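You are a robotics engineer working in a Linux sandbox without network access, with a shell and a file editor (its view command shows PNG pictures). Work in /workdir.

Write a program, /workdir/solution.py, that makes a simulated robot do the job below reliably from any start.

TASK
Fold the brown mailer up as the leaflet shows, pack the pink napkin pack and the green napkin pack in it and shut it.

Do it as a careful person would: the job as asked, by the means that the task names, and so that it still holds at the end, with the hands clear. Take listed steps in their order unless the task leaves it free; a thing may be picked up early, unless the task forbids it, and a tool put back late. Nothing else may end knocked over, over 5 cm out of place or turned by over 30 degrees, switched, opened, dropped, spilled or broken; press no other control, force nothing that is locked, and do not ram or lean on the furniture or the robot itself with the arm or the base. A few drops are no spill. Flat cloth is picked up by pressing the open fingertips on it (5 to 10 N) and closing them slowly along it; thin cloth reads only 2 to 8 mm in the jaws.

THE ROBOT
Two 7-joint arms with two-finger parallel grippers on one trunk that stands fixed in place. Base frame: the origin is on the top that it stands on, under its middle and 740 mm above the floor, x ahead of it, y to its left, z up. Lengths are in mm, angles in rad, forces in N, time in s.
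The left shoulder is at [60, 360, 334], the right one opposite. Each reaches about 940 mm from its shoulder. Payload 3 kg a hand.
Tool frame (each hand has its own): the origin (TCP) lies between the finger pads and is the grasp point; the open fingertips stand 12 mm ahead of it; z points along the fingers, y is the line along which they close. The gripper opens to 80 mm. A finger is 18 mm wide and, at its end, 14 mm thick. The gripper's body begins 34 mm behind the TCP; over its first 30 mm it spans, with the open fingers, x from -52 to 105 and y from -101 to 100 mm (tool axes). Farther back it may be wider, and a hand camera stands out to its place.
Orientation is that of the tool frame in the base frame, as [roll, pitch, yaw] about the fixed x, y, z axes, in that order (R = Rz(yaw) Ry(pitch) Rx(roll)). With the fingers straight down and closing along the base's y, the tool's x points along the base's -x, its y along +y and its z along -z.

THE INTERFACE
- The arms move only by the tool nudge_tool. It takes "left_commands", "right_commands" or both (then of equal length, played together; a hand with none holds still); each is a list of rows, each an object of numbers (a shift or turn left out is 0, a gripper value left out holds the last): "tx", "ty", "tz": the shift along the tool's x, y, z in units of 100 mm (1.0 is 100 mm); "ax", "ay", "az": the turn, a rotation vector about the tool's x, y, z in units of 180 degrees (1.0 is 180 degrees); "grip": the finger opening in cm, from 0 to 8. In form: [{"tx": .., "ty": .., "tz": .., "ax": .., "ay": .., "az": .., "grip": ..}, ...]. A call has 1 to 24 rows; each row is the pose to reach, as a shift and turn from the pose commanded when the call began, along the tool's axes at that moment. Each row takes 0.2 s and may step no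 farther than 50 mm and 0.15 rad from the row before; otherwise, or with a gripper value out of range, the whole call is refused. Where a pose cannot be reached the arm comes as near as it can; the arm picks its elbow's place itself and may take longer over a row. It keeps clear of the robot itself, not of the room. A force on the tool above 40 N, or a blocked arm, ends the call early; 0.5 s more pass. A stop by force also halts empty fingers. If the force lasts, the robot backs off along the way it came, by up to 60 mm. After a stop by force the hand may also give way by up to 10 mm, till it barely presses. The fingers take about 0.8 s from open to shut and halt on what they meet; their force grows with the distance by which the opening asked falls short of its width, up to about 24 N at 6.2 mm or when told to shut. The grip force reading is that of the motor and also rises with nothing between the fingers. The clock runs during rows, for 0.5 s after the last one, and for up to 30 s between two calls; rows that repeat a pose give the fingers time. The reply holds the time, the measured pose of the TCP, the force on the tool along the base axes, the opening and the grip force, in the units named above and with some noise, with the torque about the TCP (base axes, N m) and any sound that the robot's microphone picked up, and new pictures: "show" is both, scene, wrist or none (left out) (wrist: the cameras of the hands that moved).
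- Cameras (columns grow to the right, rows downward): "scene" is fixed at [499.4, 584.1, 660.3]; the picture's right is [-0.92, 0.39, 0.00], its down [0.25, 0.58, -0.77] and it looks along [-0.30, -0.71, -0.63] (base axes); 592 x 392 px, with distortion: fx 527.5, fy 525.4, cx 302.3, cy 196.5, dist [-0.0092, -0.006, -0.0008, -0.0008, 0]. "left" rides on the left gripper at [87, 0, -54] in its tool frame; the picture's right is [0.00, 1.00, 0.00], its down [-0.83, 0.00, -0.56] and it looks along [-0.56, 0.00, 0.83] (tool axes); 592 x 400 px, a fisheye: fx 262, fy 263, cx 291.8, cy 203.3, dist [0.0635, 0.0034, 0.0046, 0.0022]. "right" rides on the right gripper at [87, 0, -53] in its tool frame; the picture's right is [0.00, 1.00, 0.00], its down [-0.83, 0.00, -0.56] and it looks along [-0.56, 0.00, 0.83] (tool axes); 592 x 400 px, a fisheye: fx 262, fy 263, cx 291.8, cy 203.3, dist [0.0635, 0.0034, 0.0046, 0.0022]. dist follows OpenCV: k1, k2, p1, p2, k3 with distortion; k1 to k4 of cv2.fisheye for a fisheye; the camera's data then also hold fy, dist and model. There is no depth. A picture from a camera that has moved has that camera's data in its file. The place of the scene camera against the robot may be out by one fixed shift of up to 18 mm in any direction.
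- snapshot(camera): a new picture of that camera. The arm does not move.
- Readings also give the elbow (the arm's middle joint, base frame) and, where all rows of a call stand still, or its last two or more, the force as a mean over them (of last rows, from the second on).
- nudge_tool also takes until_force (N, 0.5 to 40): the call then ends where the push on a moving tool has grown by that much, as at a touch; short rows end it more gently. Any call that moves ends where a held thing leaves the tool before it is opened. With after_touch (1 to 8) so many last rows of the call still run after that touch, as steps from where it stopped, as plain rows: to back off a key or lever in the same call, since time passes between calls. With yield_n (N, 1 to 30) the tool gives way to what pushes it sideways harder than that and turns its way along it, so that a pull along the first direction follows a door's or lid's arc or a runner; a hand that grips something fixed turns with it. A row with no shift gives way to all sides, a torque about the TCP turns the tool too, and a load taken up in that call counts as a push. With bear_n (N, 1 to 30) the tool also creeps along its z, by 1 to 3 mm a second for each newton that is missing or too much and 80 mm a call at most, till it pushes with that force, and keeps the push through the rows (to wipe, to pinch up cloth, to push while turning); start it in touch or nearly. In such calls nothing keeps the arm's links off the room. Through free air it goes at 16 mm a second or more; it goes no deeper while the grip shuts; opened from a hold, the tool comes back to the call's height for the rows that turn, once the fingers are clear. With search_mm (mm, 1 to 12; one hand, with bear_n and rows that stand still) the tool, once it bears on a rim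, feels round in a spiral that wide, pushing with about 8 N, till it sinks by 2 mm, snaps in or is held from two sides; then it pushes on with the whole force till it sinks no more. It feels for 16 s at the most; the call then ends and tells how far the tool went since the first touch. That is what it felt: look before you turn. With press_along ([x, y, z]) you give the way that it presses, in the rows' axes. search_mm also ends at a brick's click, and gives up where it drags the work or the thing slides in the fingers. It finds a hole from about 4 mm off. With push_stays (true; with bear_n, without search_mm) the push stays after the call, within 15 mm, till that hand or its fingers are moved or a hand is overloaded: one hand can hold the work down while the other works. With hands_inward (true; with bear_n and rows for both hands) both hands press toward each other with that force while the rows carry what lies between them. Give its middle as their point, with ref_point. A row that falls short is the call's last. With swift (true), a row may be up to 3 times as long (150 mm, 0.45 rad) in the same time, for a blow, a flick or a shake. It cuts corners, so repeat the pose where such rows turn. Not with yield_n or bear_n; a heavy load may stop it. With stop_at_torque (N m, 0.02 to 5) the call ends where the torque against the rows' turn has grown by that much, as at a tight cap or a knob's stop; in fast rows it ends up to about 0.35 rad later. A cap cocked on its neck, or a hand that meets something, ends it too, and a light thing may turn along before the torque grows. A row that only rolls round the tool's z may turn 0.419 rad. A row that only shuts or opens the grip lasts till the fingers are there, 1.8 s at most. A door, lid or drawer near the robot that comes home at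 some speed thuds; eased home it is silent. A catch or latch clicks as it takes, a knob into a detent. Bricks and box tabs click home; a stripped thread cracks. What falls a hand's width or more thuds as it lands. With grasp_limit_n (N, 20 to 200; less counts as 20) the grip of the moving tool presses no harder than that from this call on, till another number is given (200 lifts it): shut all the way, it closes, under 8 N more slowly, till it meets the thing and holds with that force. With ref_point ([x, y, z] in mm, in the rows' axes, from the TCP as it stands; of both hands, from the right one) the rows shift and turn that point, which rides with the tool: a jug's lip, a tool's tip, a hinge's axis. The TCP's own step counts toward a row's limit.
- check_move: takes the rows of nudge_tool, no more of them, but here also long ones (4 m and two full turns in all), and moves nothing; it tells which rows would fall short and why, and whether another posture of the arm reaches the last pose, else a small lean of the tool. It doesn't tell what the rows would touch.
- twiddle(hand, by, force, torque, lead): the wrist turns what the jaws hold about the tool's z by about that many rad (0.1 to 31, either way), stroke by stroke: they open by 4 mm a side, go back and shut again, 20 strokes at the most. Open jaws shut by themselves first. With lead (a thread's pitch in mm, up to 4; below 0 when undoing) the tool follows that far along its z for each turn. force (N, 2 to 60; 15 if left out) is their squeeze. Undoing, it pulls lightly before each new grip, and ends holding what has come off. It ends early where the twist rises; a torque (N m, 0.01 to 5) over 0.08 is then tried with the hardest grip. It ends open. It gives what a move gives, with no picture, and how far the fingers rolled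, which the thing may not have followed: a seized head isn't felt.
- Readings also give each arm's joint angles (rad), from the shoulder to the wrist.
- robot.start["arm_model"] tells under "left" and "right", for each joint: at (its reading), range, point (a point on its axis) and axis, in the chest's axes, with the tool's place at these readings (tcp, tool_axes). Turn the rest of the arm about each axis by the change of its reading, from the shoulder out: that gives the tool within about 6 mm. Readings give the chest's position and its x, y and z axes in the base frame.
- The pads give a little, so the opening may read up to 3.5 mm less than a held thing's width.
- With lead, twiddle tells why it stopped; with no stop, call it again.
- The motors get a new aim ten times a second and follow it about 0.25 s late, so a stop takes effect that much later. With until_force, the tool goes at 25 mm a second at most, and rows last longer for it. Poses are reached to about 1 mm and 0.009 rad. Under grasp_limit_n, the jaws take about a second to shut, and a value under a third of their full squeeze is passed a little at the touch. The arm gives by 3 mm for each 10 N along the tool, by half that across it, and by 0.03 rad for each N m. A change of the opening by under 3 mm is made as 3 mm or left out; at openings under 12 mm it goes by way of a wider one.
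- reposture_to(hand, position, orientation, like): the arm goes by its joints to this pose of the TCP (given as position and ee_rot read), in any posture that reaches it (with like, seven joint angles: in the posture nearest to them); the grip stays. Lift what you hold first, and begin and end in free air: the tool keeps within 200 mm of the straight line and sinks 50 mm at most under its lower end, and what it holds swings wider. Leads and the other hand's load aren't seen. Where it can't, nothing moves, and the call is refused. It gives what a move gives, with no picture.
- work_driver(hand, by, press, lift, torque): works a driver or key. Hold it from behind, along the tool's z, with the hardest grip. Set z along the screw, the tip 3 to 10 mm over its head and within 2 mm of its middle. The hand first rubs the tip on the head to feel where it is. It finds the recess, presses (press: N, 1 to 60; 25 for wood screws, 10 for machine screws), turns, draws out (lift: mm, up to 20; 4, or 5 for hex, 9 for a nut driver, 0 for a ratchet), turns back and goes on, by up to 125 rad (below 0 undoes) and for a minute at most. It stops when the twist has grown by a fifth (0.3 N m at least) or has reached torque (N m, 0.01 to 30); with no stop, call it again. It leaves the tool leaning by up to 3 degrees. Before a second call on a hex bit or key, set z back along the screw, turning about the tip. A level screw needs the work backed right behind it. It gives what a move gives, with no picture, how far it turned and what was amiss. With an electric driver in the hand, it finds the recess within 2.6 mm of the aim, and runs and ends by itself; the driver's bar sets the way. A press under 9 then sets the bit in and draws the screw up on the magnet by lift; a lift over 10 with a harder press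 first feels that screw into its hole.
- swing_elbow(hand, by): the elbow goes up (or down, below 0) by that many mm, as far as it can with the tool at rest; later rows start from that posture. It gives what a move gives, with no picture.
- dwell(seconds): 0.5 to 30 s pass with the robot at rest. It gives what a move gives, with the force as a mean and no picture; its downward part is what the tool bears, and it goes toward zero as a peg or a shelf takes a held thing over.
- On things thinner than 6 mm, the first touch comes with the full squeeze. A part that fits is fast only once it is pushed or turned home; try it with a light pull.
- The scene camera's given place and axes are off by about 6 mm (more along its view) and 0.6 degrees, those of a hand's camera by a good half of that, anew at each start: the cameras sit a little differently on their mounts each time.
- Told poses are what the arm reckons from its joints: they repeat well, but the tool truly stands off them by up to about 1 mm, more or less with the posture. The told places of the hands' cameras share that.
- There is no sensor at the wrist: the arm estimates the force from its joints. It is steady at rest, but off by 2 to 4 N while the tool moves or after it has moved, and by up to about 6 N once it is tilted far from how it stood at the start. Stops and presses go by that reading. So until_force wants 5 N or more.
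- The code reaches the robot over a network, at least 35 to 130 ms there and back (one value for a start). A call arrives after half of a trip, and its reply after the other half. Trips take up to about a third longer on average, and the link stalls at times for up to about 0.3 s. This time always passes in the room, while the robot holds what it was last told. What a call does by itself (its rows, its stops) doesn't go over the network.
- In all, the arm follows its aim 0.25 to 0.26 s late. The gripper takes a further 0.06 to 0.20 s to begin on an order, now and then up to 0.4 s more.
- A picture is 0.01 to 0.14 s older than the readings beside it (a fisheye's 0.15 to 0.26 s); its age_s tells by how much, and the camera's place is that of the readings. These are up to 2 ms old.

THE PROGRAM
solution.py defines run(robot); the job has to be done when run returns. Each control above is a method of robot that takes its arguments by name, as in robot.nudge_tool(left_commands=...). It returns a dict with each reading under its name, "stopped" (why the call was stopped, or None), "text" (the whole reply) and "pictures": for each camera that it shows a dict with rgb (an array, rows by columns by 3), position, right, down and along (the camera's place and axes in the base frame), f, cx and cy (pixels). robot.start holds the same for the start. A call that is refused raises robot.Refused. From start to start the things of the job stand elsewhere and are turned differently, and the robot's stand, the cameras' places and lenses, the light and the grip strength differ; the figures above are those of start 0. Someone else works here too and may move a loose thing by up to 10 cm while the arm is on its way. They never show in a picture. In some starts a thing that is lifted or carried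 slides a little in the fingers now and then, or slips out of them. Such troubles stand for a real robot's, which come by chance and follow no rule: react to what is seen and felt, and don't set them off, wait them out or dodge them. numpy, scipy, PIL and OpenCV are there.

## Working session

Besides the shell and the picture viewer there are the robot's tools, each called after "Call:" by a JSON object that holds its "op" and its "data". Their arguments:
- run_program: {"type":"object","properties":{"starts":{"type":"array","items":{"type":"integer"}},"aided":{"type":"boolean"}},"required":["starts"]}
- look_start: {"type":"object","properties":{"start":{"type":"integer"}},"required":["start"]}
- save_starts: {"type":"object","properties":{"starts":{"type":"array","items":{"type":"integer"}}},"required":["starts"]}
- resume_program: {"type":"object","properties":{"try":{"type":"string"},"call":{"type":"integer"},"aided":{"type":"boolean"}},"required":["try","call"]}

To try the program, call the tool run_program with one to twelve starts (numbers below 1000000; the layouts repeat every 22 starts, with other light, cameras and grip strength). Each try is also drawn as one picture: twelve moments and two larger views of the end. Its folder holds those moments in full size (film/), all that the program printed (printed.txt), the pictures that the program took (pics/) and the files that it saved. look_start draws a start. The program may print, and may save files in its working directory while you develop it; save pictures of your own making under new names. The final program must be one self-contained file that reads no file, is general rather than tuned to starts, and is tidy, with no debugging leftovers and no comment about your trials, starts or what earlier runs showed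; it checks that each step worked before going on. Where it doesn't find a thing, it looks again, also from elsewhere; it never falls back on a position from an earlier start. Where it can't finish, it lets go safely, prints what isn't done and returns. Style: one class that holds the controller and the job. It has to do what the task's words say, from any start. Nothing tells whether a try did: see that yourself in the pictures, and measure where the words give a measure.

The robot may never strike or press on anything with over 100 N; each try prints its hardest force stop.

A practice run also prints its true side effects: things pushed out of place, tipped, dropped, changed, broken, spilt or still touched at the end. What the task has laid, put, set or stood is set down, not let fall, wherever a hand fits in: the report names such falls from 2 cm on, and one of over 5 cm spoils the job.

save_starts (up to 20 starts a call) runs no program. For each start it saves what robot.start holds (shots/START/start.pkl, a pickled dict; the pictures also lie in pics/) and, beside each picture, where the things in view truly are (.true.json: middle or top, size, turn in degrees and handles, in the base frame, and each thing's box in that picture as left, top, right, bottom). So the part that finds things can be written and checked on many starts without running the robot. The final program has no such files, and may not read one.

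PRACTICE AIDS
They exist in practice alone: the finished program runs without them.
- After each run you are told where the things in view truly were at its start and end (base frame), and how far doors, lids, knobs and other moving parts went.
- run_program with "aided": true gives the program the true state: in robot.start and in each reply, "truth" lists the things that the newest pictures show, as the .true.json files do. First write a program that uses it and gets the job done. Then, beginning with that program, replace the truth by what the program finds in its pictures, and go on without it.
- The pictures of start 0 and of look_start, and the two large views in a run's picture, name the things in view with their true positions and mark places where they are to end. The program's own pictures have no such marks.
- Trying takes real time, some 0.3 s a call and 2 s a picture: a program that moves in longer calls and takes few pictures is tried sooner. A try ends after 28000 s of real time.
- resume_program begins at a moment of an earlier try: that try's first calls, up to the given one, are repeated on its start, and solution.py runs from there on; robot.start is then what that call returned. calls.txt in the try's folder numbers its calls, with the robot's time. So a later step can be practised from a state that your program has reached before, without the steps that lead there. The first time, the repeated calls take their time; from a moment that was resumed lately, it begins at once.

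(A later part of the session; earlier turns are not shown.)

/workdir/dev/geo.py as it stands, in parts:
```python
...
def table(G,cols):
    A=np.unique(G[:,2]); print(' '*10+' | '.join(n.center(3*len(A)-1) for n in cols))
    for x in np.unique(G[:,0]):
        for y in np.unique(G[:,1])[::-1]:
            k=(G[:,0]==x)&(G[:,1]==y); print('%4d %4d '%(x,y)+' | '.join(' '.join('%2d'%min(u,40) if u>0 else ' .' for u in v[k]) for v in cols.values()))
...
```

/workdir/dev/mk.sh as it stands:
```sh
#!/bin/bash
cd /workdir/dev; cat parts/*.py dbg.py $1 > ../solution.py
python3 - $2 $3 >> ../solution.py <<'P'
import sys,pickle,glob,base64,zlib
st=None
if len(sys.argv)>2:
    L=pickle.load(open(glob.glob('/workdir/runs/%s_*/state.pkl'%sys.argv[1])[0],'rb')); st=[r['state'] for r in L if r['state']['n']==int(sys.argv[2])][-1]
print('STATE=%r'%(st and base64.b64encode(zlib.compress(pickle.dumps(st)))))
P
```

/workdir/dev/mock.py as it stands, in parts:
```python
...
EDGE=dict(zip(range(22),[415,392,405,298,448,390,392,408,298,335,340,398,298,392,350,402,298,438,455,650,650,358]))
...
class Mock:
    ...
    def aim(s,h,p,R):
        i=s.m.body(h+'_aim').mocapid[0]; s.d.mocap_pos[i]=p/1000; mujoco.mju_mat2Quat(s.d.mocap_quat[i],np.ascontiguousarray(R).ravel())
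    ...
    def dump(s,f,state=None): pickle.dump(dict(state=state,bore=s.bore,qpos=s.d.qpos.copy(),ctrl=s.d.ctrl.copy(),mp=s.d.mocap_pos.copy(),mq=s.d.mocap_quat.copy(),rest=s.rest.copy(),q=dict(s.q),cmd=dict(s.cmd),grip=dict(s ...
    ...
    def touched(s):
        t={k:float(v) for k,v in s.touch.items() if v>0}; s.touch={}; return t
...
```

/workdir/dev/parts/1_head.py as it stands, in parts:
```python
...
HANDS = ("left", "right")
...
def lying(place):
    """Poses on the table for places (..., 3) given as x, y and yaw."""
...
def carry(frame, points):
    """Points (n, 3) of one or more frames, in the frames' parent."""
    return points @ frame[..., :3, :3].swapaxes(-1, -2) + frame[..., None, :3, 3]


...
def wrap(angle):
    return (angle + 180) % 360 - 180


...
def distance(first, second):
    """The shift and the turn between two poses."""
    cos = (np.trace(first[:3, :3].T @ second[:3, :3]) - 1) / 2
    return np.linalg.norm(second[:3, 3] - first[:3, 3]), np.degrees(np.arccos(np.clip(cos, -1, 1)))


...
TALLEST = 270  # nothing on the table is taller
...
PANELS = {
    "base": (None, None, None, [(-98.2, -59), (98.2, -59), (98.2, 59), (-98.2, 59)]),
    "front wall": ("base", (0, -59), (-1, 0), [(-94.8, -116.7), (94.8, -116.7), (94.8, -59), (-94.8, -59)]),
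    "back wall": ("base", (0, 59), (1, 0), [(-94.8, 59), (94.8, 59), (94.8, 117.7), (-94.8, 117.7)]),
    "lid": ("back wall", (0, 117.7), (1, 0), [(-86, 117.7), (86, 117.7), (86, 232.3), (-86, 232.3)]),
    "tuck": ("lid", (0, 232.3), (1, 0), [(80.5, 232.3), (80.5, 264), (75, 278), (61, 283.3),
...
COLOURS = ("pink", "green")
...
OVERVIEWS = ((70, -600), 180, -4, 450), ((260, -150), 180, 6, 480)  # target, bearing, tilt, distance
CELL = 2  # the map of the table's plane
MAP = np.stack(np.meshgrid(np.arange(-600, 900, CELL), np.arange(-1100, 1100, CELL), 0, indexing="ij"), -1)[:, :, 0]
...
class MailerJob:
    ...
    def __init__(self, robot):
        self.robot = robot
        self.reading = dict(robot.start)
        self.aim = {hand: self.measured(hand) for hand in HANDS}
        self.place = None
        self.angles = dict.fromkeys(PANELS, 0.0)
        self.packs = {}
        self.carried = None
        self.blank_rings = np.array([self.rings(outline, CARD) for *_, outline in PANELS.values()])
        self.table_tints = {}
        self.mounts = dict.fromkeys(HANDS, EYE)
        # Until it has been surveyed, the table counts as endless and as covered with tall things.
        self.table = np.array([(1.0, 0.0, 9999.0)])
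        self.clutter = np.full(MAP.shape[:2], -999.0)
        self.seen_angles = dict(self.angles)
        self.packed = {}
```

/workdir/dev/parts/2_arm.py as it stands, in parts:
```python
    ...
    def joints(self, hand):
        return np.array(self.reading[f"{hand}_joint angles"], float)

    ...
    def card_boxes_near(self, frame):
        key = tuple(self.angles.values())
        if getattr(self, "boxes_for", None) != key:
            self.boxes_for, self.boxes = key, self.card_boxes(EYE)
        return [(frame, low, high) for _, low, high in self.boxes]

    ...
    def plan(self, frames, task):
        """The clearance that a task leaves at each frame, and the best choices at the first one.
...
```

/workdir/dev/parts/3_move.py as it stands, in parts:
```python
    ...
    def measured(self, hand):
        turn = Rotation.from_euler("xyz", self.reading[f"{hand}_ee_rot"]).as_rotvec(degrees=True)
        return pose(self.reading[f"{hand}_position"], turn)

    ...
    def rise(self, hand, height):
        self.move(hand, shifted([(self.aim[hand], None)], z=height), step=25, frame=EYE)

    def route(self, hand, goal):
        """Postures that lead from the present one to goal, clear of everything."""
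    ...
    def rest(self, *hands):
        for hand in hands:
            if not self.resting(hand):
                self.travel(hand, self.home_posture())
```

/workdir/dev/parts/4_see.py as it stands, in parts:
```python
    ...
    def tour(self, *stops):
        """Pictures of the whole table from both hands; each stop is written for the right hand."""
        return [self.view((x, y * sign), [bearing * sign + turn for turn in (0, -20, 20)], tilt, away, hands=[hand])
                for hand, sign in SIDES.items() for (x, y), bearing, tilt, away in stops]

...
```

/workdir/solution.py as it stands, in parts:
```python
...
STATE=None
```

```bash
cd /workdir/dev; cat dbg.py x7.py; cat mock.py
```

```text
import re, pickle, glob, time, copy, sys
np.set_printoptions(precision=1, suppress=True, linewidth=200)
TNAME={n:'brown mailer '+n.replace('tuck','tuck flap').replace('wing','lid wing') for n in PANELS if n!='base'}
EDGES=[415,392,405,298,448,390,392,408,298,335,340,398,298,392,350,402,298,438,455,650,650,358]
LAY=[(261,-123),(234,10),(218,119),(165,172),(282,36),(220,10),(270,-132),(247,45),(116,182),(161,62),(187,-137),(277,-81),(151,169),(255,24),(145,-165),(204,-94),(119,187),(320,0),(273,-32),(14,196),(57,-189),(153,-26)]
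def short(n): return ''.join(w[0] for w in n.split())+('d' if n=='lid' else '')
class Dev(MailerJob):
    VERB=1; AIDED=True
    def __init__(s,robot):
        super().__init__(robot); s.mock=type(robot).__name__=='Mock'; s.truth={}; s.log=[]; s.note(robot.start); s.n=0
        if s.mock:
            for h in HANDS: T=np.eye(4); T[:3,3],T[:3,:3]=robot.cmd[h]; s.aim[h]=T
            if getattr(robot,'state',None): s.__dict__.update(robot.state)
        elif robot.start['time_s']>0:
            import base64,zlib
            s.__dict__.update(pickle.loads(zlib.decompress(base64.b64decode(STATE)))); s.note(robot.start); print('state at',s.n,[round(distance(s.aim[h],s.measured(h))[0]) for h in HANDS])
    def state(s): return copy.deepcopy({k:v for k,v in s.__dict__.items() if k not in('robot','reading','log','mock')})
    def mark(s,tag=None):
        if tag: print('== %s: call %d t%.0f cpu%.0f'%(tag,s.n,s.reading['time_s'],time.process_time()))
        if s.mock:
            if tag: s.robot.dump('/workdir/dev/ck/%s.pkl'%tag,s.state())
            return
        s.log.append(dict(key=(s.reading['time_s'],list(s.reading['left_position']),list(s.reading['right_position'])),state=s.state(),reading={k:v for k,v in s.reading.items() if k not in('pictures','arm_model','text')}))
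        if tag: s.flush()
    def flush(s):
        if not s.mock: pickle.dump(s.log,open('state.pkl','wb'))
    def note(s,r):
        for t in r.get('truth') or []: s.truth[t['name']]=t
    def call(s,control,**a):
        r=super().call(control,**a); s.note(r); s.n+=1
        for l in (r.get('text') or '').split('\n'):
            if l and not re.match(r'(left|right)(_| joints allow)|chest|time_s|stops so far|taken|heard|stopped in row|truth|picture',l): print('   TEXT',l[:260])
        return r
    def true_place(s): m=s.truth['brown mailer']; return np.array([*m['centre'][:2],m['yaw']],float)
    def true_angles(s): return {n:s.truth[t]['now'] for n,t in TNAME.items() if t in s.truth}
    def rep(s,tag,h=None):
        if 'brown mailer' not in s.truth or s.place is None: return
        M=lying(s.place); p=s.true_place(); A=s.true_angles(); d=M[:2,:2].T@(p-s.place)[:2]; ch={n:v for n,v in A.items() if abs(v-getattr(s,'shown',{}).get(n,0))>1.4}; s.shown={**getattr(s,'shown',{}),**ch}
        o='%d %s M%+.0f%+.0f%+.0f'%(s.n,tag,*d,wrap(p[2]-s.place[2]))+(' tilt%d'%s.truth['brown mailer']['tilt'] if s.truth['brown mailer']['tilt'] else '')+' '+' '.join('%s=%.0f'%(short(n),v) for n,v in ch.items())
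        if h: o+=' |%s F%.0f,%.0f,%.0f w%.1f'%(h[0],*(M[:3,:3].T@s.reading[h+'_contact_force']),s.opening(h)); e=distance(s.aim[h],s.measured(h)); o+=' e%.0f'%e[0] if e[0]>1.5 else ''
        if s.mock and s.VERB>1: o+=' '+str(s.robot.touched()).replace("'",'')
        print(o)
    def move(s,hand,leg,*a,**k):
        f=sys._getframe(1); tag=[n for n,v in f.f_locals.items() if v is leg]; tag=tag[0] if tag else f.f_code.co_name
        try: r=super().move(hand,leg,*a,**k)
        finally:
            s.mark()
            if s.VERB: s.rep(tag,hand)
        if r: print('   heard',r)
        return r
    def opening(s,h): w=super().opening(h); return max(w,1) if s.mock else w
    def wait(s,t): super().wait(t); s.mark()
    def take_posture(s,hand,joints,like=None):
        super().take_posture(hand,joints,like); s.mark(); e=np.abs(s.joints(hand)-joints).max()
        if e>.06 and s.VERB>1: print('   posture',hand,'off %.2f'%e,like is not None)
    def haul(s,hand,stroke,joints,route): print('haul',hand,route[0],route[8],route[-1]); super().haul(hand,stroke,joints,route)
    def prepare(s,tasks):
        h,c=super().prepare(tasks); print('prepared',h,s.place,'swivels',[round(float(x[1][2]),1) for x in c if x[0]],'gap %.0f'%max(s.plan(lying(s.place)[None],t)[0][0] for t in tasks)); return h,c
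    def snap(s,c='scene'):
        if s.mock: s.robot.frames.append(s.robot.render())
        else: s.call('snapshot',camera=c); s.mark()
class Aided(Dev):
    def survey(s):
        assert s.reading['time_s']<1 or s.mock
        s.place=s.true_place(); s.lay=getattr(s.robot,"lay",None) or int(np.argmin(np.linalg.norm(np.array(LAY)-s.place[:2],axis=1))); e=EDGES[s.lay]
        s.table=np.array([(1,0,e),(-1,0,760-e),(0,1,650),(0,-1,650)],float)
        s.furniture=[{19:(EYE,(370,-122,0),(563,298,265)),20:(EYE,(370,-521,0),(563,-101,265))}.get(s.lay,(EYE,(-330,-300,0),(-130,300,265)))]
        for c in COLOURS:
            t=s.truth.get(c+' napkin pack')
            if t: s.packs[c]=np.array([*t['centre'][:2],t['yaw']],float)
    def find_mailer(s):
        if not s.mock: s.snap()
        s.place=s.true_place(); s.angles.update(s.true_angles()); s.mark()
def run(robot):
    j=Aided(robot); j.VERB=0; D=[]
    def shot(tag,h):
        j.wait(.5); r=j.call('snapshot',camera=h)
        if not j.mock: D.append(dict(tag=tag,hand=h,pic=r['pictures'][h],truth=copy.deepcopy(j.truth),tool=j.measured(h),joints={k:j.joints(k) for k in HANDS}))
    try:
        for h in HANDS:
            z=j.aim[h][2,3]
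            if z<340: j.rise(h,342-z)
        j.rest(*HANDS)
        for h in HANDS: shot('home',h)
        for h in HANDS:
            j.alone([j.view_stroke((260,-150*SIDES[h]),180,6,480)],EYE,[h]); shot('wide',h)
        j.place=j.true_place(); c=carry(lying(j.place),np.array([(0,70,0)]))[0,:2]; j.place=None; c=np.array([max(c[0],200),.6*c[1]])
        for h in HANDS[::-1]:
            for bs in ((-20,-45,-70),(20,45,70)):
                try: j.alone([j.view_stroke(c,b,14,430) for b in bs],EYE,[h]); shot('cal',h)
                except Setback as e: print(h,bs,e)
        print('t',j.reading['time_s'],j.n)
    finally:
        if not j.mock: pickle.dump(D,open('shots.pkl','wb'))
"""Own stand-in for the robot: floating compliant hands + card physics, kinematic arms for clearances."""
import numpy as np, mujoco, pickle, json, cv2, copy
from scipy.spatial.transform import Rotation as Rot
from scipy.spatial import ConvexHull
import kin
from kin import fk, ik, logR, box, cyl
def mir(P): return [(-x,y) for x,y in P]
def sym(P): return P+mir(P)[::-1]
def rect(x0,x1,y0,y1): return [(x0,y0),(x1,y0),(x1,y1),(x0,y1)]
EAR=[(94.8,65),(145,65),(148,68),(148,98),(124,112),(94.8,114)]
WING=[(86,121),(98,125),(113,136),(126,152),(134.5,168),(134.5,206),(86,224)]
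def panels():
    P={'base':(None,None,None,rect(-98.2,98.2,-59,59)),
     'front wall':('base',(0,-59),(-1,0),rect(-94.8,94.8,-117.5,-59)),
     'back wall':('base',(0,59),(1,0),rect(-94.8,94.8,59,117.7)),
     'lid':('back wall',(0,117.7),(1,0),rect(-86,86,117.7,232.3)),
     'tuck flap':('lid',(0,232.3),(1,0),sym([(80.5,232.3),(80.5,264),(75,278),(61,284)]))}
    for s,n in ((1,'right'),(-1,'left')):
        f=lambda Q:[(s*x,y) for x,y in Q]
        P[n+' front ear']=('front wall',(s*94.8,-88),(0,-s),f([(x,-y) for x,y in EAR]))
        P[n+' back ear']=('back wall',(s*94.8,88),(0,-s),f(EAR))
        P[n+' outer wall']=('base',(s*98.2,0),(0,-s),f(rect(98.2,157.3,-59.3,59.3)))
        P[n+' wall top']=(n+' outer wall',(s*157.3,0),(0,-s),f(rect(157.3,164.2,-55,55)))
        P[n+' inner wall']=(n+' wall top',(s*164.2,0),(0,-s),f([(164.2,-55),(219.5,-52.5),(219.5,52.5),(164.2,55)]))
        P[n+' lid wing']=('lid',(s*86,175),(0,-s),f(WING))
    return P
PAN=panels()
PAR=dict(k=0.0062,yld=13.,fr=0.0,dens=10.,mu_t=.5,mu_c=.5,mu_f=.8,soft=1,tau=2.)   # k: Nm/rad per mm of crease
def fm(a): return ' '.join('%.6g'%x for x in np.ravel(a))
def build(par):
    meshes=[]
    def mesh(P):
        meshes.append('<mesh name="m%d" vertex="%s"/>'%(len(meshes),fm(np.array(P)/1000))); return 'm%d'%(len(meshes)-1)
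    def body(n,org):
        pa,pv,ax,poly=PAN[n]; o=np.array([*(pv or (0,0)),1.5]); poly=np.array(poly,float)
        s='<body name="%s" pos="%s">'%(n,fm((o-org)/1000))
        if pa:
            L=np.ptp(poly@np.array(ax,float))
            s+='<joint name="%s" axis="%g %g 0" stiffness="%g" damping="%g" armature="3e-5" frictionloss="%g" solimpfriction="0.99 0.999 0.001" solreffriction="0.004 1"/>'%(n,*ax,par['k']*L,par['k']*L*.06,par['fr']*L)
        else: s+='<freejoint name="base"/>'
        V=np.array([[x,y,z] for x,y in poly for z in (0,3)])-o
        if len(poly)==4 and len(set(poly[:,0]))==2 and len(set(poly[:,1]))==2:
            g='type="box" pos="%s" size="%s"'%(fm(V.mean(0)/1000),fm(np.ptp(V,axis=0)/2000))
        else: g='type="mesh" mesh="%s"'%mesh(V)
        s+='<geom name="%s" %s density="%g" friction="%g" contype="1" conaffinity="7"/>'%(n,g,par['dens']/.003,par['mu_c'])
        B=lambda x0,x1,y0,y1:'<geom name="%s %g %g" type="box" pos="%s" size="%s" density="%g" friction="%g" contype="1" conaffinity="7"/>'%(n,x0,y0,fm((np.array([x0+x1,y0+y1,3])/2-o)/1000),fm(np.abs([x1-x0,y1-y0,3])/2000),par['dens']/.003,par['mu_c'])
        if n=='base':
            s=s.replace('size="0.0982','size="0.0895')
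            for k in (1,-1): s+=B(k*94,k*98.2,-59,59)+''.join(B(k*89.5,k*94,*y) for y in ((-59,-43),(-18.5,18.5),(43,59)))
        if 'inner' in n:
            k=np.sign(pv[0]); s+=B(k*219.5,k*224.2,20,41)+B(k*219.5,k*224.2,-41,-20)
        return s+''.join(body(c,o) for c in PAN if PAN[c][0]==n)+'</body>'
    W=body('base',np.zeros(3)); A='';E=''
    for n in ('pink','green'):
        W+='<body name="%s"><freejoint name="%s"/><geom name="%s" type="box" size=".0525 .026 .008" mass=".6" friction=".5" contype="1" conaffinity="7"/></body>'%(n,n,n)
    for h in ('left','right'):
        W+='<body name="%s_aim" mocap="true"><site name="%s_aim"/></body>'%(h,h)
        W+='<body name="%s_hand" gravcomp="1"><freejoint name="%s"/><inertial pos="0 0 0" mass="3" diaginertia=".03 .03 .03"/><site name="%s"/>'%(h,h,h)
        for i,P in enumerate(kin.HAND): W+='<geom name="%s_%s" type="mesh" mesh="%s" contype="2" conaffinity="4" friction=".5"/>'%(h,['palm','block','cam','stalk'][i],mesh(P))
        for k in (1,-1):
            W+='<body name="%s_f%d" gravcomp="1"><inertial pos="0 0 0" mass=".1" diaginertia="1e-5 1e-5 1e-5"/><joint name="%s_f%d" type="slide" axis="0 %d 0" range="0 .04" damping="150" solreflimit=".004 1" solimplimit=".99 .999 .001"/>'%(h,k,h,k,k)
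            W+='<geom name="%s_f%d" type="box" pos="0 %g .002" size=".0087 .007 .010" contype="2" conaffinity="4" friction="%g" priority="1"/>'%(h,k,.007*k,par['mu_f'])
            W+='<geom name="%s_f%d_" type="mesh" mesh="%s" contype="2" conaffinity="4" friction=".5" priority="1"/></body>'%(h,k,mesh(np.vstack([kin.FINGER[:8],box((-8.7,8.7),(.5,14),(-8,-6))])*[1,k,1]))
            A+='<position name="%s_f%d" joint="%s_f%d" kp="7800" forcerange="-24 24"/>'%(h,k,h,k)
        W+='</body>'; E+='<joint joint1="%s_f1" joint2="%s_f-1" solref=".004 1" solimp=".99 .999 .001"/>'%(h,h)
        for i,(k,b) in enumerate([(6700,280),(6700,280),(3300,200),(33,2),(33,2),(33,2)]):
            A+='<position site="%s" refsite="%s_aim" gear="%s" kp="%g" kv="%g"/>'%(h,h,fm(np.eye(6)[i]),k,b)
        for i in kin.LINK:
            W+='<body name="%s_l%d" mocap="true">'%(h,i)+''.join('<geom name="%s_l%d_%d" type="mesh" mesh="%s" contype="0" conaffinity="0"/>'%(h,i,j,mesh(P*([1,-1,1] if h=='left' else 1))) for j,P in enumerate(kin.LINK[i]))+'</body>'
    for i,P in enumerate([cyl([0,0,0],[0,0,1],46,3,75),box((-100,55),(-30,30),(80,105)),cyl([0,0,0],[0,0,1],20,75,900)]):
        W+='<geom name="post%d" type="mesh" mesh="%s" contype="0" conaffinity="0"/>'%(i,mesh(P))
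    W+='<body name="table" mocap="true"><geom name="table" type="box" size=".38 .7 .015" friction="%g" contype="4" conaffinity="3"/></body>'%par['mu_t']
    return '''<mujoco><compiler angle="radian"/><option gravity="0 0 -.49" timestep=".002" noslip_iterations="10" noslip_tolerance="1e-9" integrator="implicitfast" cone="elliptic" impratio="100"><flag multiccd="enable"/></option>
    <default><geom solref=".01 1" solimp=".98 .999 .0005"/></default><asset>%s</asset><worldbody>%s</worldbody><equality>%s</equality><actuator>%s</actuator></mujoco>'''%(''.join(meshes),W,E,A)
def quat(R): return Rot.from_matrix(R).as_quat(scalar_first=True)
EDGE=dict(zip(range(22),[415,392,405,298,448,390,392,408,298,335,340,398,298,392,350,402,298,438,455,650,650,358]))
class Refused(Exception): pass
class Mock:
    Refused=Refused
    def __init__(s,start,par=None,pose=None,edge=None,warn=12):
        s.lay=start%22; s.par={**PAR,**(par or {})}; s.m=m=mujoco.MjModel.from_xml_string(build(s.par)); s.d=d=mujoco.MjData(m); s.warn=warn
        a=m.joint('base').dofadr[0]; m.dof_damping[a:a+6]=[2,2,2,.02,.02,.02]; mujoco.mj_setConst(m,d)
        st=pickle.load(open(f'/workdir/shots/{start}/start.pkl','rb'))
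        T={t['name']:t for k in (start%22,start%22+22) for t in json.load(open(f'/workdir/shots/{k}/pics/000_scene.true.json'))['things']}
        for n,k in (('base','brown mailer'),('pink','pink napkin pack'),('green','green napkin pack')):
            c,y=list(T[k]['centre']),T[k]['yaw']
            if n=='base':
                c[2]=1.5
                if pose is not None: c[:2],y=pose[:2],pose[2]
            d.joint(n).qpos=[*np.array(c)/1000,*quat(Rot.from_euler('z',y,degrees=True).as_matrix())]
        d.mocap_pos[m.body('table').mocapid[0]]=[((edge or EDGE[start%22])-380)/1000,0,-.015]
        s.q={};s.cmd={};s.grip={}
        for h in ('left','right'):
            s.q[h]=np.array(st[h+'_joint angles']); F=fk(h,s.q[h])[8]; s.cmd[h]=(F[:3,3],F[:3,:3]); s.grip[h]=80
            d.joint(h).qpos=[*F[:3,3]/1000,*quat(F[:3,:3])]; s.aim(h,*s.cmd[h])
            for k in (1,-1): d.joint(f'{h}_f{k}').qpos=.04; d.actuator(f'{h}_f{k}').ctrl=.04
            s.links(h)
        s.names=[n for n in PAN if n!='base']; s.adr=np.array([m.joint(n).qposadr[0] for n in s.names]); s.vadr=np.array([m.joint(n).dofadr[0] for n in s.names])
        s.rest=np.zeros(len(s.names))
        gid=lambda p:[i for i in range(m.ngeom) if m.geom(i).name.startswith(p)]
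        arm={h:[i for i in gid(h+'_') ] for h in ('left','right')}; nm=lambda i:m.geom(i).name
        s.pairs=[(a,b) for a in arm['left'] for b in arm['right'] if not('_l0' in nm(a) and '_l0' in nm(b))]
        card=[m.geom(n).id for n in PAN]
        for h in arm:
            for a in arm[h]:
                n=nm(a)[len(h):]
                if n[:3] in('_l0','_l1','_l2'): continue
                s.pairs+=[(a,b) for b in gid('post')]
                if n[:2]!='_f': s.pairs.append((a,m.geom('table').id))
                if n[:3] not in ('_l3','_l4'): s.pairs+=[(a,b) for b in gid(h+'_l0')+gid(h+'_l1')+gid(h+'_l2')]
                if n[:2]=='_l': s.pairs+=[(a,b) for b in card]
        s.pairs=np.array(s.pairs)
        s.bore={}; s.locked=set(); s.frames=[]; s.log={}; s.touch={}; s.low={}; s.ncall=0; s.faces={}
        mujoco.mj_forward(m,d); s.start={**s.reply(None),'pictures':st['pictures'],'arm_model':st['arm_model']}
    def load(s,run,t):
        import glob
        st={};T={}
        for r in pickle.load(open(glob.glob(f'/workdir/runs/{run}*')[0]+'/log.pkl','rb')):
            if r.get('time_s',0)<=t+.01: st.update(r); T.update({x['name']:x for x in r.get('truth',[])})
        d=s.d
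        for n,k in (('base','brown mailer'),('pink','pink napkin pack'),('green','green napkin pack')):
            if k in T: d.joint(n).qpos=[*np.array(T[k]['centre'][:2])/1000,.0015 if n=='base' else T[k]['centre'][2]/1000,*quat(Rot.from_euler('z',T[k]['yaw'],degrees=True).as_matrix())]
        for i,n in enumerate(s.names): d.qpos[s.adr[i]]=s.rest[i]=np.radians(T.get('brown mailer '+n,{}).get('now',0))
        for h in s.q:
            s.q[h]=np.array(st[h+'_joint angles']); p=np.array(st[h+'_position']); R=Rot.from_euler('xyz',st[h+'_ee_rot']).as_matrix(); s.cmd[h]=(p,R); s.grip[h]=g=st[h+'_gripper_width']
            d.joint(h).qpos=[*p/1000,*quat(R)]; s.aim(h,p,R); s.links(h)
            for k in (1,-1): d.joint(f'{h}_f{k}').qpos=g/2000; d.actuator(f'{h}_f{k}').ctrl=g/2000
        for h,c in st.get('cmd',{}).items(): s.cmd[h]=c; s.aim(h,*c)
        s.plastic(); mujoco.mj_forward(s.m,d); s.start={**s.start,**s.reply(None)}
    def put(s,place=None,angles={},packs={}):
        d=s.d
        for n,pl,z in [('base',place,1.5)]+[(c,v,8) for c,v in packs.items()]:
            if pl is not None: d.joint(n).qpos=[pl[0]/1000,pl[1]/1000,z/1000,*quat(Rot.from_euler('z',pl[2],degrees=True).as_matrix())]
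        for n,a in angles.items():
            i=s.names.index(n.replace('tuck','tuck flap').replace('wing','lid wing')); d.qpos[s.adr[i]]=s.rest[i]=np.radians(a)
        s.plastic(); mujoco.mj_forward(s.m,d); return s.reply(None)
    def aim(s,h,p,R):
        i=s.m.body(h+'_aim').mocapid[0]; s.d.mocap_pos[i]=p/1000; mujoco.mju_mat2Quat(s.d.mocap_quat[i],np.ascontiguousarray(R).ravel())
    def links(s,h):
        for i,F in enumerate(fk(h,s.q[h])[:8]):
            k=s.m.body(f'{h}_l{i}').mocapid[0]; s.d.mocap_pos[k]=F[:3,3]/1000; mujoco.mju_mat2Quat(s.d.mocap_quat[k],np.ascontiguousarray(F[:3,:3]).ravel())
    def force(s,h):
        b=s.d.body(h+'_hand'); i=s.m.body(h+'_aim').mocapid[0]; R=b.xmat.reshape(3,3); v=s.d.joint(h).qvel[:3]
        return R@(np.array([6700,6700,3300])*(R.T@(b.xpos-s.d.mocap_pos[i]))+np.array([280,280,200])*(R.T@v))
    def plastic(s):
        q=s.d.qpos[s.adr]; y=np.radians(s.par['yld']); w=np.maximum(y,.405*np.abs(q))
        s.rest+=(np.clip(s.rest,q-w,q+w)-s.rest)*.01/s.par['tau']
        e=s.rest-q
        if s.par['soft']: e=e*y/np.maximum(y,np.abs(s.rest)*.68)
        s.m.qpos_spring[s.adr]=q+np.clip(e,-y,y)
        if s.par.get('lock'):
            for i,n in enumerate(s.names):
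                if 'wall' in n or 'ear' in n: s.m.qpos_spring[s.adr[i]]=s.rest[i]=np.pi/2; s.m.jnt_stiffness[s.m.joint(n).id]=20; s.m.dof_damping[s.vadr[i]]=1
    def clear(s):
        m,d=s.m,s.d; a,b=s.pairs.T
        near=np.linalg.norm(d.geom_xpos[a]-d.geom_xpos[b],axis=1)-m.geom_rbound[a]-m.geom_rbound[b]<s.warn/1000
        for i,j in s.pairs[near]:
            x=mujoco.mj_geomDistance(m,d,i,j,s.warn/1000+.001,None)*1000
            if x<s.warn and x!=0:
                k=m.geom(i).name+'|'+m.geom(j).name
                if k.endswith('table') and x>s.warn/3: continue
                s.log[k]=min(s.log.get(k,99),round(x))
        f=np.zeros(6)
        for i,c in enumerate(d.contact[:d.ncon]):
            n=[m.geom(c.geom1).name,m.geom(c.geom2).name]
            if any('_' in x for x in n):
                mujoco.mj_contactForce(m,d,i,f); k='|'.join(sorted(x.replace('_f-1','_f').replace('_f1','_f') for x in n)); s.touch[k]=max(s.touch.get(k,0),round(f[0],1))
    def dump(s,f,state=None): pickle.dump(dict(state=state,bore=s.bore,qpos=s.d.qpos.copy(),ctrl=s.d.ctrl.copy(),mp=s.d.mocap_pos.copy(),mq=s.d.mocap_quat.copy(),rest=s.rest.copy(),q=dict(s.q),cmd=dict(s.cmd),grip=dict(s.grip)),open(f,'wb'))
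    def restore(s,f):
        o=pickle.load(open(f,'rb')); d=s.d; d.qpos[:]=o['qpos']; d.qvel[:]=0; d.ctrl[:]=o['ctrl']; d.mocap_pos[:]=o['mp']; d.mocap_quat[:]=o['mq']; s.rest=o['rest']; s.q=o['q']; s.cmd=o['cmd']; s.grip=o['grip']; s.state=o['state']; s.bore=o['bore']
        s.plastic(); mujoco.mj_forward(s.m,d); s.start={**s.start,**s.reply(None)}
    def advance(s,A,B,T=.2,until=None,f0=None):
        n=max(1,int(round(T/.01))); W={h:logR(A[h][1].T@B[h][1]) for h in B}
        for k in range(1,n+1):
            for h in B: s.aim(h,A[h][0]+(B[h][0]-A[h][0])*k/n,A[h][1]@cv2.Rodrigues(W[h]*k/n)[0])
            mujoco.mj_step(s.m,s.d,5); s.plastic()
            for h in B:
                F=s.force(h)
                if np.linalg.norm(F)>40 or (until and np.linalg.norm(F-f0[h])>until): return 'stopped (%s hand): force %.0f N'%(h,np.linalg.norm(F))
    def solve(s,h,p,R):
        s.q[h],e,r=ik(h,s.q[h],p,R); s.links(h)
        if e>1 or r>.01: s.log[h+' short']=max(s.log.get(h+' short',0),round(e+r*200))
        mg=np.minimum(s.q[h]-kin.LO,kin.HI-s.q[h]); j=mg.argmin()
        if mg[j]<.02: s.log[f'{h} q{j+1}']=round(s.q[h][j],2)
    def nudge_tool(s,left_commands=None,right_commands=None,show=None,until_force=None,bear_n=None,**kw):
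        C={h:c for h,c in (('left',left_commands),('right',right_commands)) if c}; base={**s.cmd,**{h:v for h,v in s.bore.items() if h in C}}; [s.bore.pop(h,0) for h in C]; stop=None; f0={h:s.force(h) for h in C}
        creep=0
        n=len(next(iter(C.values()))); assert n<=24
        for i in range(n):
            B={};T=.2
            for h,c in C.items():
                r=c[i]; p,R=base[h]; B[h]=(p+R@np.array([r.get(k,0) for k in ('tx','ty','tz')])*100,R@cv2.Rodrigues(np.array([r.get(k,0) for k in ('ax','ay','az')],float)*np.pi)[0])
                dd=np.linalg.norm(B[h][0]+creep*B[h][1][:,2]-s.cmd[h][0]); w=logR(s.cmd[h][1].T@B[h][1])
                if dd>50.01 or (np.linalg.norm(w)>.1501 and (np.linalg.norm(w[:2])>1e-3 or abs(w[2])>.419)): raise Refused('row too long')
                if until_force: T=max(T,dd/25)
                if 'grip' in r:
                    if abs(r['grip']*10-s.grip[h])>1 and dd<.01 and np.linalg.norm(w)<1e-4: T=.9
                    s.grip[h]=r['grip']*10
                    for k in (1,-1): s.d.actuator(f'{h}_f{k}').ctrl=s.grip[h]/2000-(.003 if s.grip[h]==0 else 0)
                if bear_n:
                    z=B[h][1][:,2]; creep+=np.clip((bear_n+s.force(h)@z)*.2,-3,3); B[h]=(B[h][0]+z*creep,B[h][1])
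                s.solve(h,*B[h])
            stop=s.advance(s.cmd,B,T,until_force,f0); s.clear()
            if stop:
                for h in C: b=s.d.body(h+'_hand'); s.cmd[h]=(b.xpos*1000,b.xmat.reshape(3,3).copy()); s.aim(h,*s.cmd[h])
                break
            s.cmd.update(B)
        s.idle(.5)
        if bear_n: b=s.d.body(h+'_hand'); s.bore[h]=(b.xpos*1000,b.xmat.reshape(3,3).copy())
        return s.reply(stop,show)
    def idle(s,T):
        for k in range(int(T/.01)): mujoco.mj_step(s.m,s.d,5); s.plastic()
    def dwell(s,seconds): s.idle(min(seconds,8)); return s.reply(None)
    def snapshot(s,camera): return s.reply(None)
    def reposture_to(s,hand,position,orientation,like=None):
        h=hand; p=np.array(position,float); R=Rot.from_euler('xyz',orientation).as_matrix(); q0=s.q[h]; q1,e,r=ik(h,q0 if like is None else like,p,R,200)
        s.bore.pop(h,0)
        if e>1: raise Refused('no posture')
        n=int(np.abs(q1-q0).max()/.12)+1
        for k in range(1,n+1):
            s.q[h]=q0+(q1-q0)*k/n; F=fk(h,s.q[h])[8]; B={h:(F[:3,3],F[:3,:3])}; s.links(h); s.advance(s.cmd,B); s.clear(); s.cmd.update(B)
        s.idle(.5); return s.reply(None)
    def reply(s,stop,show=None):
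        d=s.d; r=dict(stopped=stop,text='',time_s=round(d.time,1),pictures={}); s.ncall+=1
        for h in s.q:
            b=d.body(h+'_hand'); r[h+'_position']=list(b.xpos*1000); r[h+'_ee_rot']=list(Rot.from_matrix(b.xmat.reshape(3,3)).as_euler('xyz'))
            r[h+'_contact_force']=list(np.round(s.force(h),1)); r[h+'_gripper_width']=round(d.joint(h+'_f1').qpos[0]*2000,1); r[h+'_joint angles']=[round(float(x),3) for x in s.q[h]]
            r[h+'_grip_force']=round(-d.actuator(h+'_f1').force[0],1); r[h+'_elbow']=list(fk(h,s.q[h])[4][:3,3])
        T=[]
        for n,k in (('base','brown mailer'),('pink','pink napkin pack'),('green','green napkin pack')):
            R=d.body(n).xmat.reshape(3,3); T.append(dict(name=k,centre=list(np.round(d.body(n).xpos*1000,1)),yaw=round(np.degrees(np.arctan2(R[1,0],R[0,0])),1),tilt=round(np.degrees(np.arccos(min(1,R[2,2]))))))
        r['truth']=T+[dict(name='brown mailer '+n,now=round(np.degrees(d.qpos[a]),1)) for n,a in zip(s.names,s.adr)]
        if s.log: print('      !!',{k:float(v) for k,v in s.log.items()}); s.log={}
        if show: s.frames.append(s.render())
        return r
    def touched(s):
        t={k:float(v) for k,v in s.touch.items() if v>0}; s.touch={}; return t
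    def render(s,views=((200,35),(-90,89.9)),size=440,span=620,arms=True):
        m,d=s.m,s.d; c=d.body('base').xpos*1000+[0,0,60]; R=d.body('base').xmat.reshape(3,3); yaw=np.arctan2(R[1,0],R[0,0]); out=[]
        for az,el in views:
            a,e=np.radians(az)+yaw,np.radians(el); w=np.array([np.cos(a)*np.cos(e),np.sin(a)*np.cos(e),np.sin(e)]); u=np.array([-np.sin(a),np.cos(a),0]); v=np.cross(u,w); B=np.array([u,v,w])
            im=np.full((size,size,3),235,np.uint8); zb=np.full((size,size),-1e9); wire=[]; Y,X=np.mgrid[:size,:size]
                n=m.geom(g).name
                if g not in s.faces:
                    V=box(*[(-x,x) for x in m.geom_size[g]]) if m.geom_type[g]==6 else m.mesh_vert[m.mesh_vertadr[m.geom_dataid[g]]:][:m.mesh_vertnum[m.geom_dataid[g]]].astype(float)
                    H=ConvexHull(V); s.faces[g]=(V*1000,H.simplices,H.equations[:,:3])
                V,S,N=s.faces[g]; G=d.geom_xmat[g].reshape(3,3); P=(V@G.T+d.geom_xpos[g]*1000-c)@B.T*size/span+[size/2,size/2,0]; N=N@G.T@B.T
                if '_l' in n or n.startswith('post'):
                    if arms: wire.append((cv2.convexHull(P[:,:2].astype(np.int32)),(200,0,0) if 'left_' in n else (0,0,200) if 'right_' in n else (0,0,0)))
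                    continue
                col=np.array((190,150,120) if n=='table' else (255,200,200) if 'left_' in n else (200,200,255) if 'right_' in n else (180,120,255) if n=='pink' else (80,200,80) if n=='green' else (60,120,200) if 'ear' in n or 'wing' in n else (120,200,230) if 'inner' in n or 'tuck' in n else (90,160,210))
                for t,nn in zip(S,N):
                    if nn[2]<1e-3: continue
                    T=P[t]; x0,y0=np.clip(T[:,:2].min(0).astype(int),0,size); x1,y1=np.clip(T[:,:2].max(0).astype(int)+2,0,size)
                    if x1<=x0 or y1<=y0: continue
                    k=np.zeros((y1-y0,x1-x0),np.uint8); cv2.fillConvexPoly(k,np.round((T[:,:2]-[x0,y0])*16).astype(np.int32),1,shift=4)
                    z=np.clip(T[0,2]-(nn[0]*(X[y0:y1,x0:x1]-T[0,0])+nn[1]*(Y[y0:y1,x0:x1]-T[0,1]))/nn[2],T[:,2].min(),T[:,2].max()); k=(k>0)&(z>zb[y0:y1,x0:x1])
                    zb[y0:y1,x0:x1][k]=z[k]; im[y0:y1,x0:x1][k]=col*(.55+.45*abs(nn@[.4,-.5,.77]))
            for hh,col in wire: cv2.polylines(im,[hh],True,col,1)
            cv2.putText(im,'%d t%.0f'%(s.ncall,d.time),(4,14),0,.5,(0,0,0),1); out.append(im)
        return np.hstack(out)
    def film(s,f='/workdir/v/s.png',n=2):
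        F=list(s.frames)
        if not F: return
        while len(F)%n: F.append(F[0]*0)
        cv2.imwrite(f,np.vstack([np.hstack(F[i:i+n]) for i in range(0,len(F),n)]))
if __name__=='__main__':
    import sys,time
    t=time.time(); r=Mock(int(sys.argv[1]),dict(lock=len(sys.argv)>2 and sys.argv[2][0] in 'LWTP')); ns={}
    if len(sys.argv)>2: r.restore('/workdir/dev/ck/%s.pkl'%sys.argv[2])
    exec(compile(open('/workdir/solution.py').read(),'/workdir/solution.py','exec'),ns)
    try: ns['run'](r)
    finally: r.frames.append(r.render()); r.film()
    print('real',time.time()-t)
```

```bash
cd /workdir/dev; df -h /workdir | tail -1; cp dbg.py old/dbg_040.py
cat > dbg.py <<'E'


import re, pickle, glob, time, copy, sys, traceback
np.set_printoptions(precision=1, suppress=True, linewidth=200)
TNAME={n:'brown mailer '+n.replace('tuck','tuck flap').replace('wing','lid wing') for n in PANELS if n!='base'}
def short(n): return ''.join(w[0] for w in n.split())+('d' if n=='lid' else '')
class Dev(MailerJob):
    VERB=0; GUARD=True
    def __init__(s,robot):
        super().__init__(robot); s.mock=type(robot).__name__=='Mock'; s.truth={}; s.log=[]; s.note(robot.start); s.n=0; s.saved=[]
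        if s.mock:
            for h in HANDS: T=np.eye(4); T[:3,3],T[:3,:3]=robot.cmd[h]; s.aim[h]=T
            if getattr(robot,'state',None): s.__dict__.update(robot.state)
        elif robot.start['time_s']>0:
            import base64,zlib
            s.__dict__.update(pickle.loads(zlib.decompress(base64.b64decode(STATE)))); s.note(robot.start); print('state at',s.n,[round(distance(s.aim[h],s.measured(h))[0]) for h in HANDS])
    def state(s):
        d=copy.deepcopy({k:v for k,v in s.__dict__.items() if k not in('robot','reading','log','mock','saved','clutter','debug','blank_rings','boxes','boxes_for','VERB','GUARD')})
        if getattr(s,'_c',[None])[0] is not s.clutter: s._c=[s.clutter,np.clip(s.clutter,-400,400).astype(np.int16)]
        d.pop('_c',None); d['clutter']=s._c[1]; return d
    def mark(s,tag=None):
        if tag: print('== %s: call %d t%.0f cpu%.0f'%(tag,s.n,s.reading['time_s'],time.process_time()))
        c=s.__dict__.pop('_c',None)
        if c is None or c[0] is not s.clutter: c=[s.clutter,np.clip(s.clutter,-400,400).astype(np.int16)]
        d=copy.deepcopy({k:v for k,v in s.__dict__.items() if k not in('robot','reading','log','mock','saved','clutter','debug','blank_rings','boxes','boxes_for','VERB','GUARD')}); d['clutter']=c[1]; s._c=c
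        if s.mock:
            if tag: s.robot.dump('/workdir/dev/ck/%s.pkl'%tag.split()[0],d)
            return
        s.log.append(dict(state=d,reading={k:v for k,v in s.reading.items() if k not in('pictures','arm_model','text','truth')}))
    def flush(s):
        if not s.mock: pickle.dump(s.log,open('state.pkl','wb')); pickle.dump(s.saved,open('shots.pkl','wb'))
    def note(s,r):
        for t in r.get('truth') or []: s.truth[t['name']]=t
    def call(s,control,**a):
        r=super().call(control,**a); s.note(r); s.n+=1
        for l in (r.get('text') or '').split('\n'):
            if l and not re.match(r'(left|right)(_| joints allow)|chest|time_s|stops so far|taken|heard|stopped in row|truth|picture',l): print('   TEXT',s.n,l[:200])
        return r
    def true_place(s): m=s.truth['brown mailer']; return np.array([*m['centre'][:2],m['yaw']],float)
    def true_pack(s,c): m=s.truth.get(c+' napkin pack'); return m and np.array([*m['centre'][:2],m['yaw']],float)
    def true_angles(s): return {n:s.truth[t]['now'] for n,t in TNAME.items() if t in s.truth}
    def off(s,place=None):
        place=s.place if place is None else place; p=s.true_place(); return np.append(lying(place)[:2,:2].T@(p-place)[:2],wrap(p[2]-place[2]))
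    def rep(s,tag,h=None):
        if s.place is None: return
        o='%d %s'%(s.n,tag); M=lying(s.place)
        if 'brown mailer' in s.truth:
            A=s.true_angles(); ch={n:v for n,v in A.items() if abs(v-getattr(s,'shown',{}).get(n,0))>1.4}; s.shown={**getattr(s,'shown',{}),**ch}
            o+=' M%+.0f%+.0f%+.0f'%tuple(s.off())+(' tilt%d'%s.truth['brown mailer']['tilt'] if s.truth['brown mailer']['tilt'] else '')+' '+' '.join('%s=%.0f'%(short(n),v) for n,v in ch.items())
        if h: o+=' |%s F%.0f,%.0f,%.0f w%.1f'%(h[0],*(M[:3,:3].T@s.reading[h+'_contact_force']),s.opening(h)); e=distance(s.aim[h],s.measured(h)); o+=' e%.0f'%e[0] if e[0]>1.5 else ''
        if s.mock and s.VERB>1: o+=' '+str(s.robot.touched()).replace("'",'')
        print(o)
    def move(s,hand,leg,*a,**k):
        f=sys._getframe(1); tag=[n for n,v in f.f_locals.items() if v is leg]; tag=tag[0] if tag else f.f_code.co_name
        try: r=super().move(hand,leg,*a,**k)
        finally:
            s.mark()
            if s.VERB: s.rep(tag,hand)
        if r: print('   heard',r)
        return r
    def opening(s,h): w=super().opening(h); return max(w,1) if s.mock else w
    def wait(s,t): super().wait(t); s.mark()
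    def take_posture(s,hand,joints,like=None):
        super().take_posture(hand,joints,like); s.mark(); e=np.abs(s.joints(hand)-joints).max()
        if e>.15: print('   posture',hand,'off %.2f'%e,like is not None)
    def haul(s,hand,stroke,joints,route): print('haul',hand,route[0],route[8],route[-1]); super().haul(hand,stroke,joints,route)
    def drag(s,shift): print('drag',shift); super().drag(shift)
    def prepare(s,tasks):
        h,c=super().prepare(tasks); print('prepared',h,s.place,'gap %.0f'%max(s.plan(lying(s.place)[None],t)[0][0] for t in tasks)); return h,c
    def pick(s,hand,colour,stroke,joints): print('pick',hand,colour,s.packs[colour],joints); return super().pick(hand,colour,stroke,joints)
    def set_down(s,hand,stroke,spot,joints): print('set down',spot); return super().set_down(hand,stroke,spot,joints)
    def until(s,done,what,*a,**k):
        s.mark(what); super().until(done,what,*a,**k)
class Guarded(Dev):
    def shoot(s,hand):
        shot=super().shoot(hand); f=sys._getframe(1); tags=[]
        while f and len(tags)<4:
            if f.f_code.co_name[0]!='<' and f.f_code.co_name not in tags: tags.append(f.f_code.co_name)
            f=f.f_back
        pic={k:v for k,v in shot.items() if k not in('kind','rgb','frame')}; pic['png']=cv2.imencode('.png',shot['rgb'].astype(np.uint8))[1]
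        s.mark(); s.saved.append(dict(tags=tags,n=s.n,hand=hand,pic=pic,state=s.log[-1]['state'],tool=s.measured(hand),joints={k:s.joints(k) for k in HANDS})); return shot
    def check(s,tag):
        if 'brown mailer' not in s.truth: print(tag,s.place,' '.join('%s=%.0f'%(short(n),v) for n,v in s.angles.items() if abs(v)>2)); return
        e=s.off(); A=s.true_angles(); d={n:s.angles[n]-v for n,v in A.items()}
        bad=np.hypot(*e[:2])>3 or abs(e[2])>1.5 or max(map(abs,d.values()))>8
        print('%d %s %s err'%(s.n,tag,s.place),e,' '.join('%s=%.0f%+.0f'%(short(n),A[n],v) for n,v in d.items() if abs(v)>2.5),'BAD'*int(bad))
        if bad and s.GUARD: s.place=s.true_place(); s.angles.update(A); s.seen_angles=dict(s.angles)
    def survey(s):
        super().survey(); s.check('survey'); print('table',s.table.round(3).tolist()); s.mark()
    def match_mailer(s,shots):
        r=super().match_mailer(shots); s.bad=getattr(s,'bad',[])+[round(float(r[0]),3)]; return r
    def find_mailer(s):
        s.bad=[]
        try: super().find_mailer()
        except Setback as e:
            if not(s.GUARD and s.truth): raise
            print('FIND FAILED',e)
        s.check('find%s'%s.bad); s.mark()
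    def match_pack(s,shots,colour):
        p=super().match_pack(shots,colour); t=s.true_pack(colour)
        if p is None or t is None: print('  %d pack'%s.n,colour,p,t); return p
        e=p-t; e[2]=wrap(2*e[2])/2; print('  %d pack'%s.n,colour,p,'err',e,'z',s.truth[colour+' napkin pack']['centre'][2],'tilt',s.truth[colour+' napkin pack'].get('tilt')); return p
    def match_load(s,hand,held):
        r=super().match_load(hand,held); t=s.truth.get(s.carried+' napkin pack'); c=carry(r,np.array([[0,0,8.]]))[0]
        print('  %d load'%s.n,c,'taken',carry(held,np.array([[0,0,8.]]))[0],'turn %.0f'%distance(r,held)[1],'true',t and (carry(np.linalg.inv(s.measured(hand)),np.array([t['centre']]))[0],t.get('tilt'))); return r
    def glance(s,hand):
        r=super().glance(hand); print('  %d glance'%s.n,r[0]-s.place,'%.3f %.3f'%r[1:],'true',s.true_place()-s.place if s.truth else '')
class Blind(Dev):
    TAB={0:(396,-736),3:(298,-446),8:(298,-444),13:(395,-640),14:(347,-793),15:(394,-742),17:(444,-640),5:(396,-640),19:(646,-443),20:(640,-846)}
    def shoot(s,hand): return None
    def glance(s,hand): pass
    def survey(s):
        for hand in HANDS: s.rise(hand, max(0, TALLEST + 72 - s.aim[hand][2, 3]))
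        s.rest(*HANDS)
        if not getattr(s,'NOTOUR',0): s.tour(*OVERVIEWS, ((190, 0), -50, 30, 520), ((190, 0), 50, 30, 520))
        s.place=s.true_place(); lay=s.robot.lay; e=s.robot.edge; y=s.TAB.get(lay,(0,np.clip(-643+1.1*s.place[1],-846,-444)))[1]
        s.table=np.array([(1,0,e),(-1,0,738-e),(0,1,y+1286),(0,-1,-y)],float)
        x0,y0={19:(363,-122),20:(378,-521)}.get(lay,(-330,-210)); u=((MAP[...,0]>x0)&(MAP[...,0]<x0+193)&(MAP[...,1]>y0)&(MAP[...,1]<y0+420)).astype(np.uint8)
        s.clutter=CELL*(cv2.distanceTransform(1-u,cv2.DIST_L2,5).clip(0,999)-cv2.distanceTransform(u,cv2.DIST_L2,5))
        for c in COLOURS: s.packs[c]=s.true_pack(c)
    def match_mailer(s,shots): return 0,s.true_place(),{**s.angles,**s.true_angles()}
    def match_pack(s,shots,colour): return s.true_pack(colour)
    def match_load(s,hand,held): return held
def Job(robot): return (Blind if type(robot).__name__=='Mock' else Guarded)(robot)
E
python3 - <<'E'
import re
s=open('/workdir/dev/dbg.py').read()
a=s.index("    def state(s):"); b=s.index("    def mark(s")
s=s[:a]+s[b:]
open('/workdir/dev/dbg.py','w').write(s)
s=open('/workdir/dev/mock.py').read()
s=s.replace("[415,392,405,298,448,390,392,408,298,335,340,398,298,392,350,402,298,438,455,650,650,358]","[396,392,400,298,445,396,392,400,298,335,340,398,298,395,347,394,298,444,450,646,640,350]")
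s=s.replace("s.warn=warn\n","s.warn=warn; s.edge=edge or EDGE[start%22]\n")
open('/workdir/dev/mock.py','w').write(s)
E
cat > x8.py <<'E'
def run(robot):
    j=Job(robot); j.VERB=1
    try: j.run()
    except Setback as e: print('NOT DONE',e)
    except Exception: traceback.print_exc(file=sys.stdout)
    finally: j.mark('end'); j.flush()
E
./mk.sh x8.py; timeout -s INT 500 python3 mock.py 0 2>&1 | tail -150
```

```text
/dev/vda        252G  1.9G   80G   3% /
== laying the pink pack aside: call 12 t34 cpu11
== laying the green pack aside: call 12 t34 cpu11
pick right green [152. 217. -92.] [ 0.7  0.5  0.6  2.2 -0.5  0.6  0.2]
15 above M+0+0+0  |r F0,0,0 w80.0
16 pick M+0+0+0  |r F0,0,0 w80.0
17 down M+0+0+0  |r F0,0,0 w80.0
18 grip M+0+0+0  |r F0,0,0 w51.2
19 pick M+0+0+0  |r F0,0,-0 w51.1
set down [ 320. -600.  180.]
21 set_down M+0+0+0  |r F0,0,-0 w50.1
22 set_down M+0+0+0  |r F0,0,-0 w51.4
23 set_down M+0+0+0  |r F0,0,0 w80.0
24 above M+0+0+0  |r F0,0,0 w80.0
== raising the front wall: call 24 t58 cpu18
drag [35.3  0. ]
26 drag M+0+0+0  |r F0,0,0 w60.0
27 down M+0+0+0  |r F1,1,7 w60.0 e2
28 drag M-42-52-1  |r F2,2,6 w60.0 e2
29 rise M-42-52-1  |r F0,0,0 w60.0
33 raise_wall M-0+0+0  |l F0,0,0 w80.0
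34 down M-0+0+0  |l F0,0,23 w80.0 e7
36 push_wall M-0+0+0  |r F0,0,0 w54.0
38 push M-0+1-0 fw=139 |r F-1,-0,8 w53.6 e2
40 away M-0+1-0 fw=80 |r F0,0,0 w54.0
41 above M-0+1-0  |l F0,0,0 w80.0
== raising the back wall: call 44 t120 cpu37
haul left [ 327.4 -124.   127.5] [ 321.2 -122.   176.2] [ 315. -120.  225.]
46 take_wall M+0+0+0  |l F0,0,0 w72.0
47 hold M+0+0+0 fw=90 |l F0,1,2 w1.0
48 grip M+0+0+0  |l F-0,1,1 w2.7
50 haul M+11+8+98  |l F-0,0,0 w1.2
51 leave_wall M+0+0+0 fw=80 |l F0,0,0 w72.0
52 leave_wall M+0+0+0  |l F0,0,0 w72.0
prepared right [ 314.9 -120.2 -135. ] gap 25
55 raise_wall M+0+0+0  |l F0,0,0 w80.0
56 down M-4+4+1 tilt19 lwt=-3 liw=-3 |l F-0,-0,2 w80.0
58 push_wall M-6+6+2 tilt24  |r F0,0,0 w54.0
62 push M-5+5+2 tilt22  |r F0,0,0 w54.0
64 away M-5+5+2 tilt22  |r F0,0,0 w54.0
65 above M-0+0+0 lwt=-0 liw=-0 |l F0,0,0 w80.0
prepared right [ 315.3 -120.2 -135. ] gap 25
70 raise_wall M+0+0+0  |l F0,0,0 w80.0
71 down M-4+3+1 tilt19 lwt=-3 liw=-3 |l F-0,-0,2 w80.0
73 push_wall M-6+6+3 tilt24  |r F0,0,0 w54.0
77 push M-5+5+2 tilt22  |r F0,0,0 w54.0
79 away M-5+5+2 tilt22  |r F0,0,0 w54.0
80 above M-0+0+0 lwt=-0 liw=-0 |l F0,0,0 w80.0
prepared right [ 315.6 -120.3 -135. ] gap 25
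85 raise_wall M+0+0+0  |l F0,0,0 w80.0
86 down M-4+3+1 tilt18 lwt=-3 liw=-3 |l F-0,-0,2 w80.0
88 push_wall M-6+6+3 tilt24 lwt=-1 liw=-1 |r F0,0,0 w54.0
92 push M-5+4+2 tilt21  |r F0,0,0 w54.0
94 away M-5+4+2 tilt21  |r F0,0,0 w54.0
95 above M-0+0+0  |l F0,0,0 w80.0
prepared right [ 315.9 -120.2 -135. ] gap 25
100 raise_wall M+0+0+0  |l F0,0,0 w80.0
101 down M-3+3+1 tilt18 liw=-3 |l F-0,-0,2 w80.0
103 push_wall M-6+6+3 tilt25 liw=-1 |r F0,0,0 w54.0
107 push M-4+4+2 tilt21  |r F0,0,0 w54.0
109 away M-4+4+2 tilt21  |r F0,0,0 w54.0
110 above M-0+0+0  |l F0,0,0 w80.0
NOT DONE raising the back wall did not work
== end: call 113 t326 cpu74
real 73.37026929855347
```

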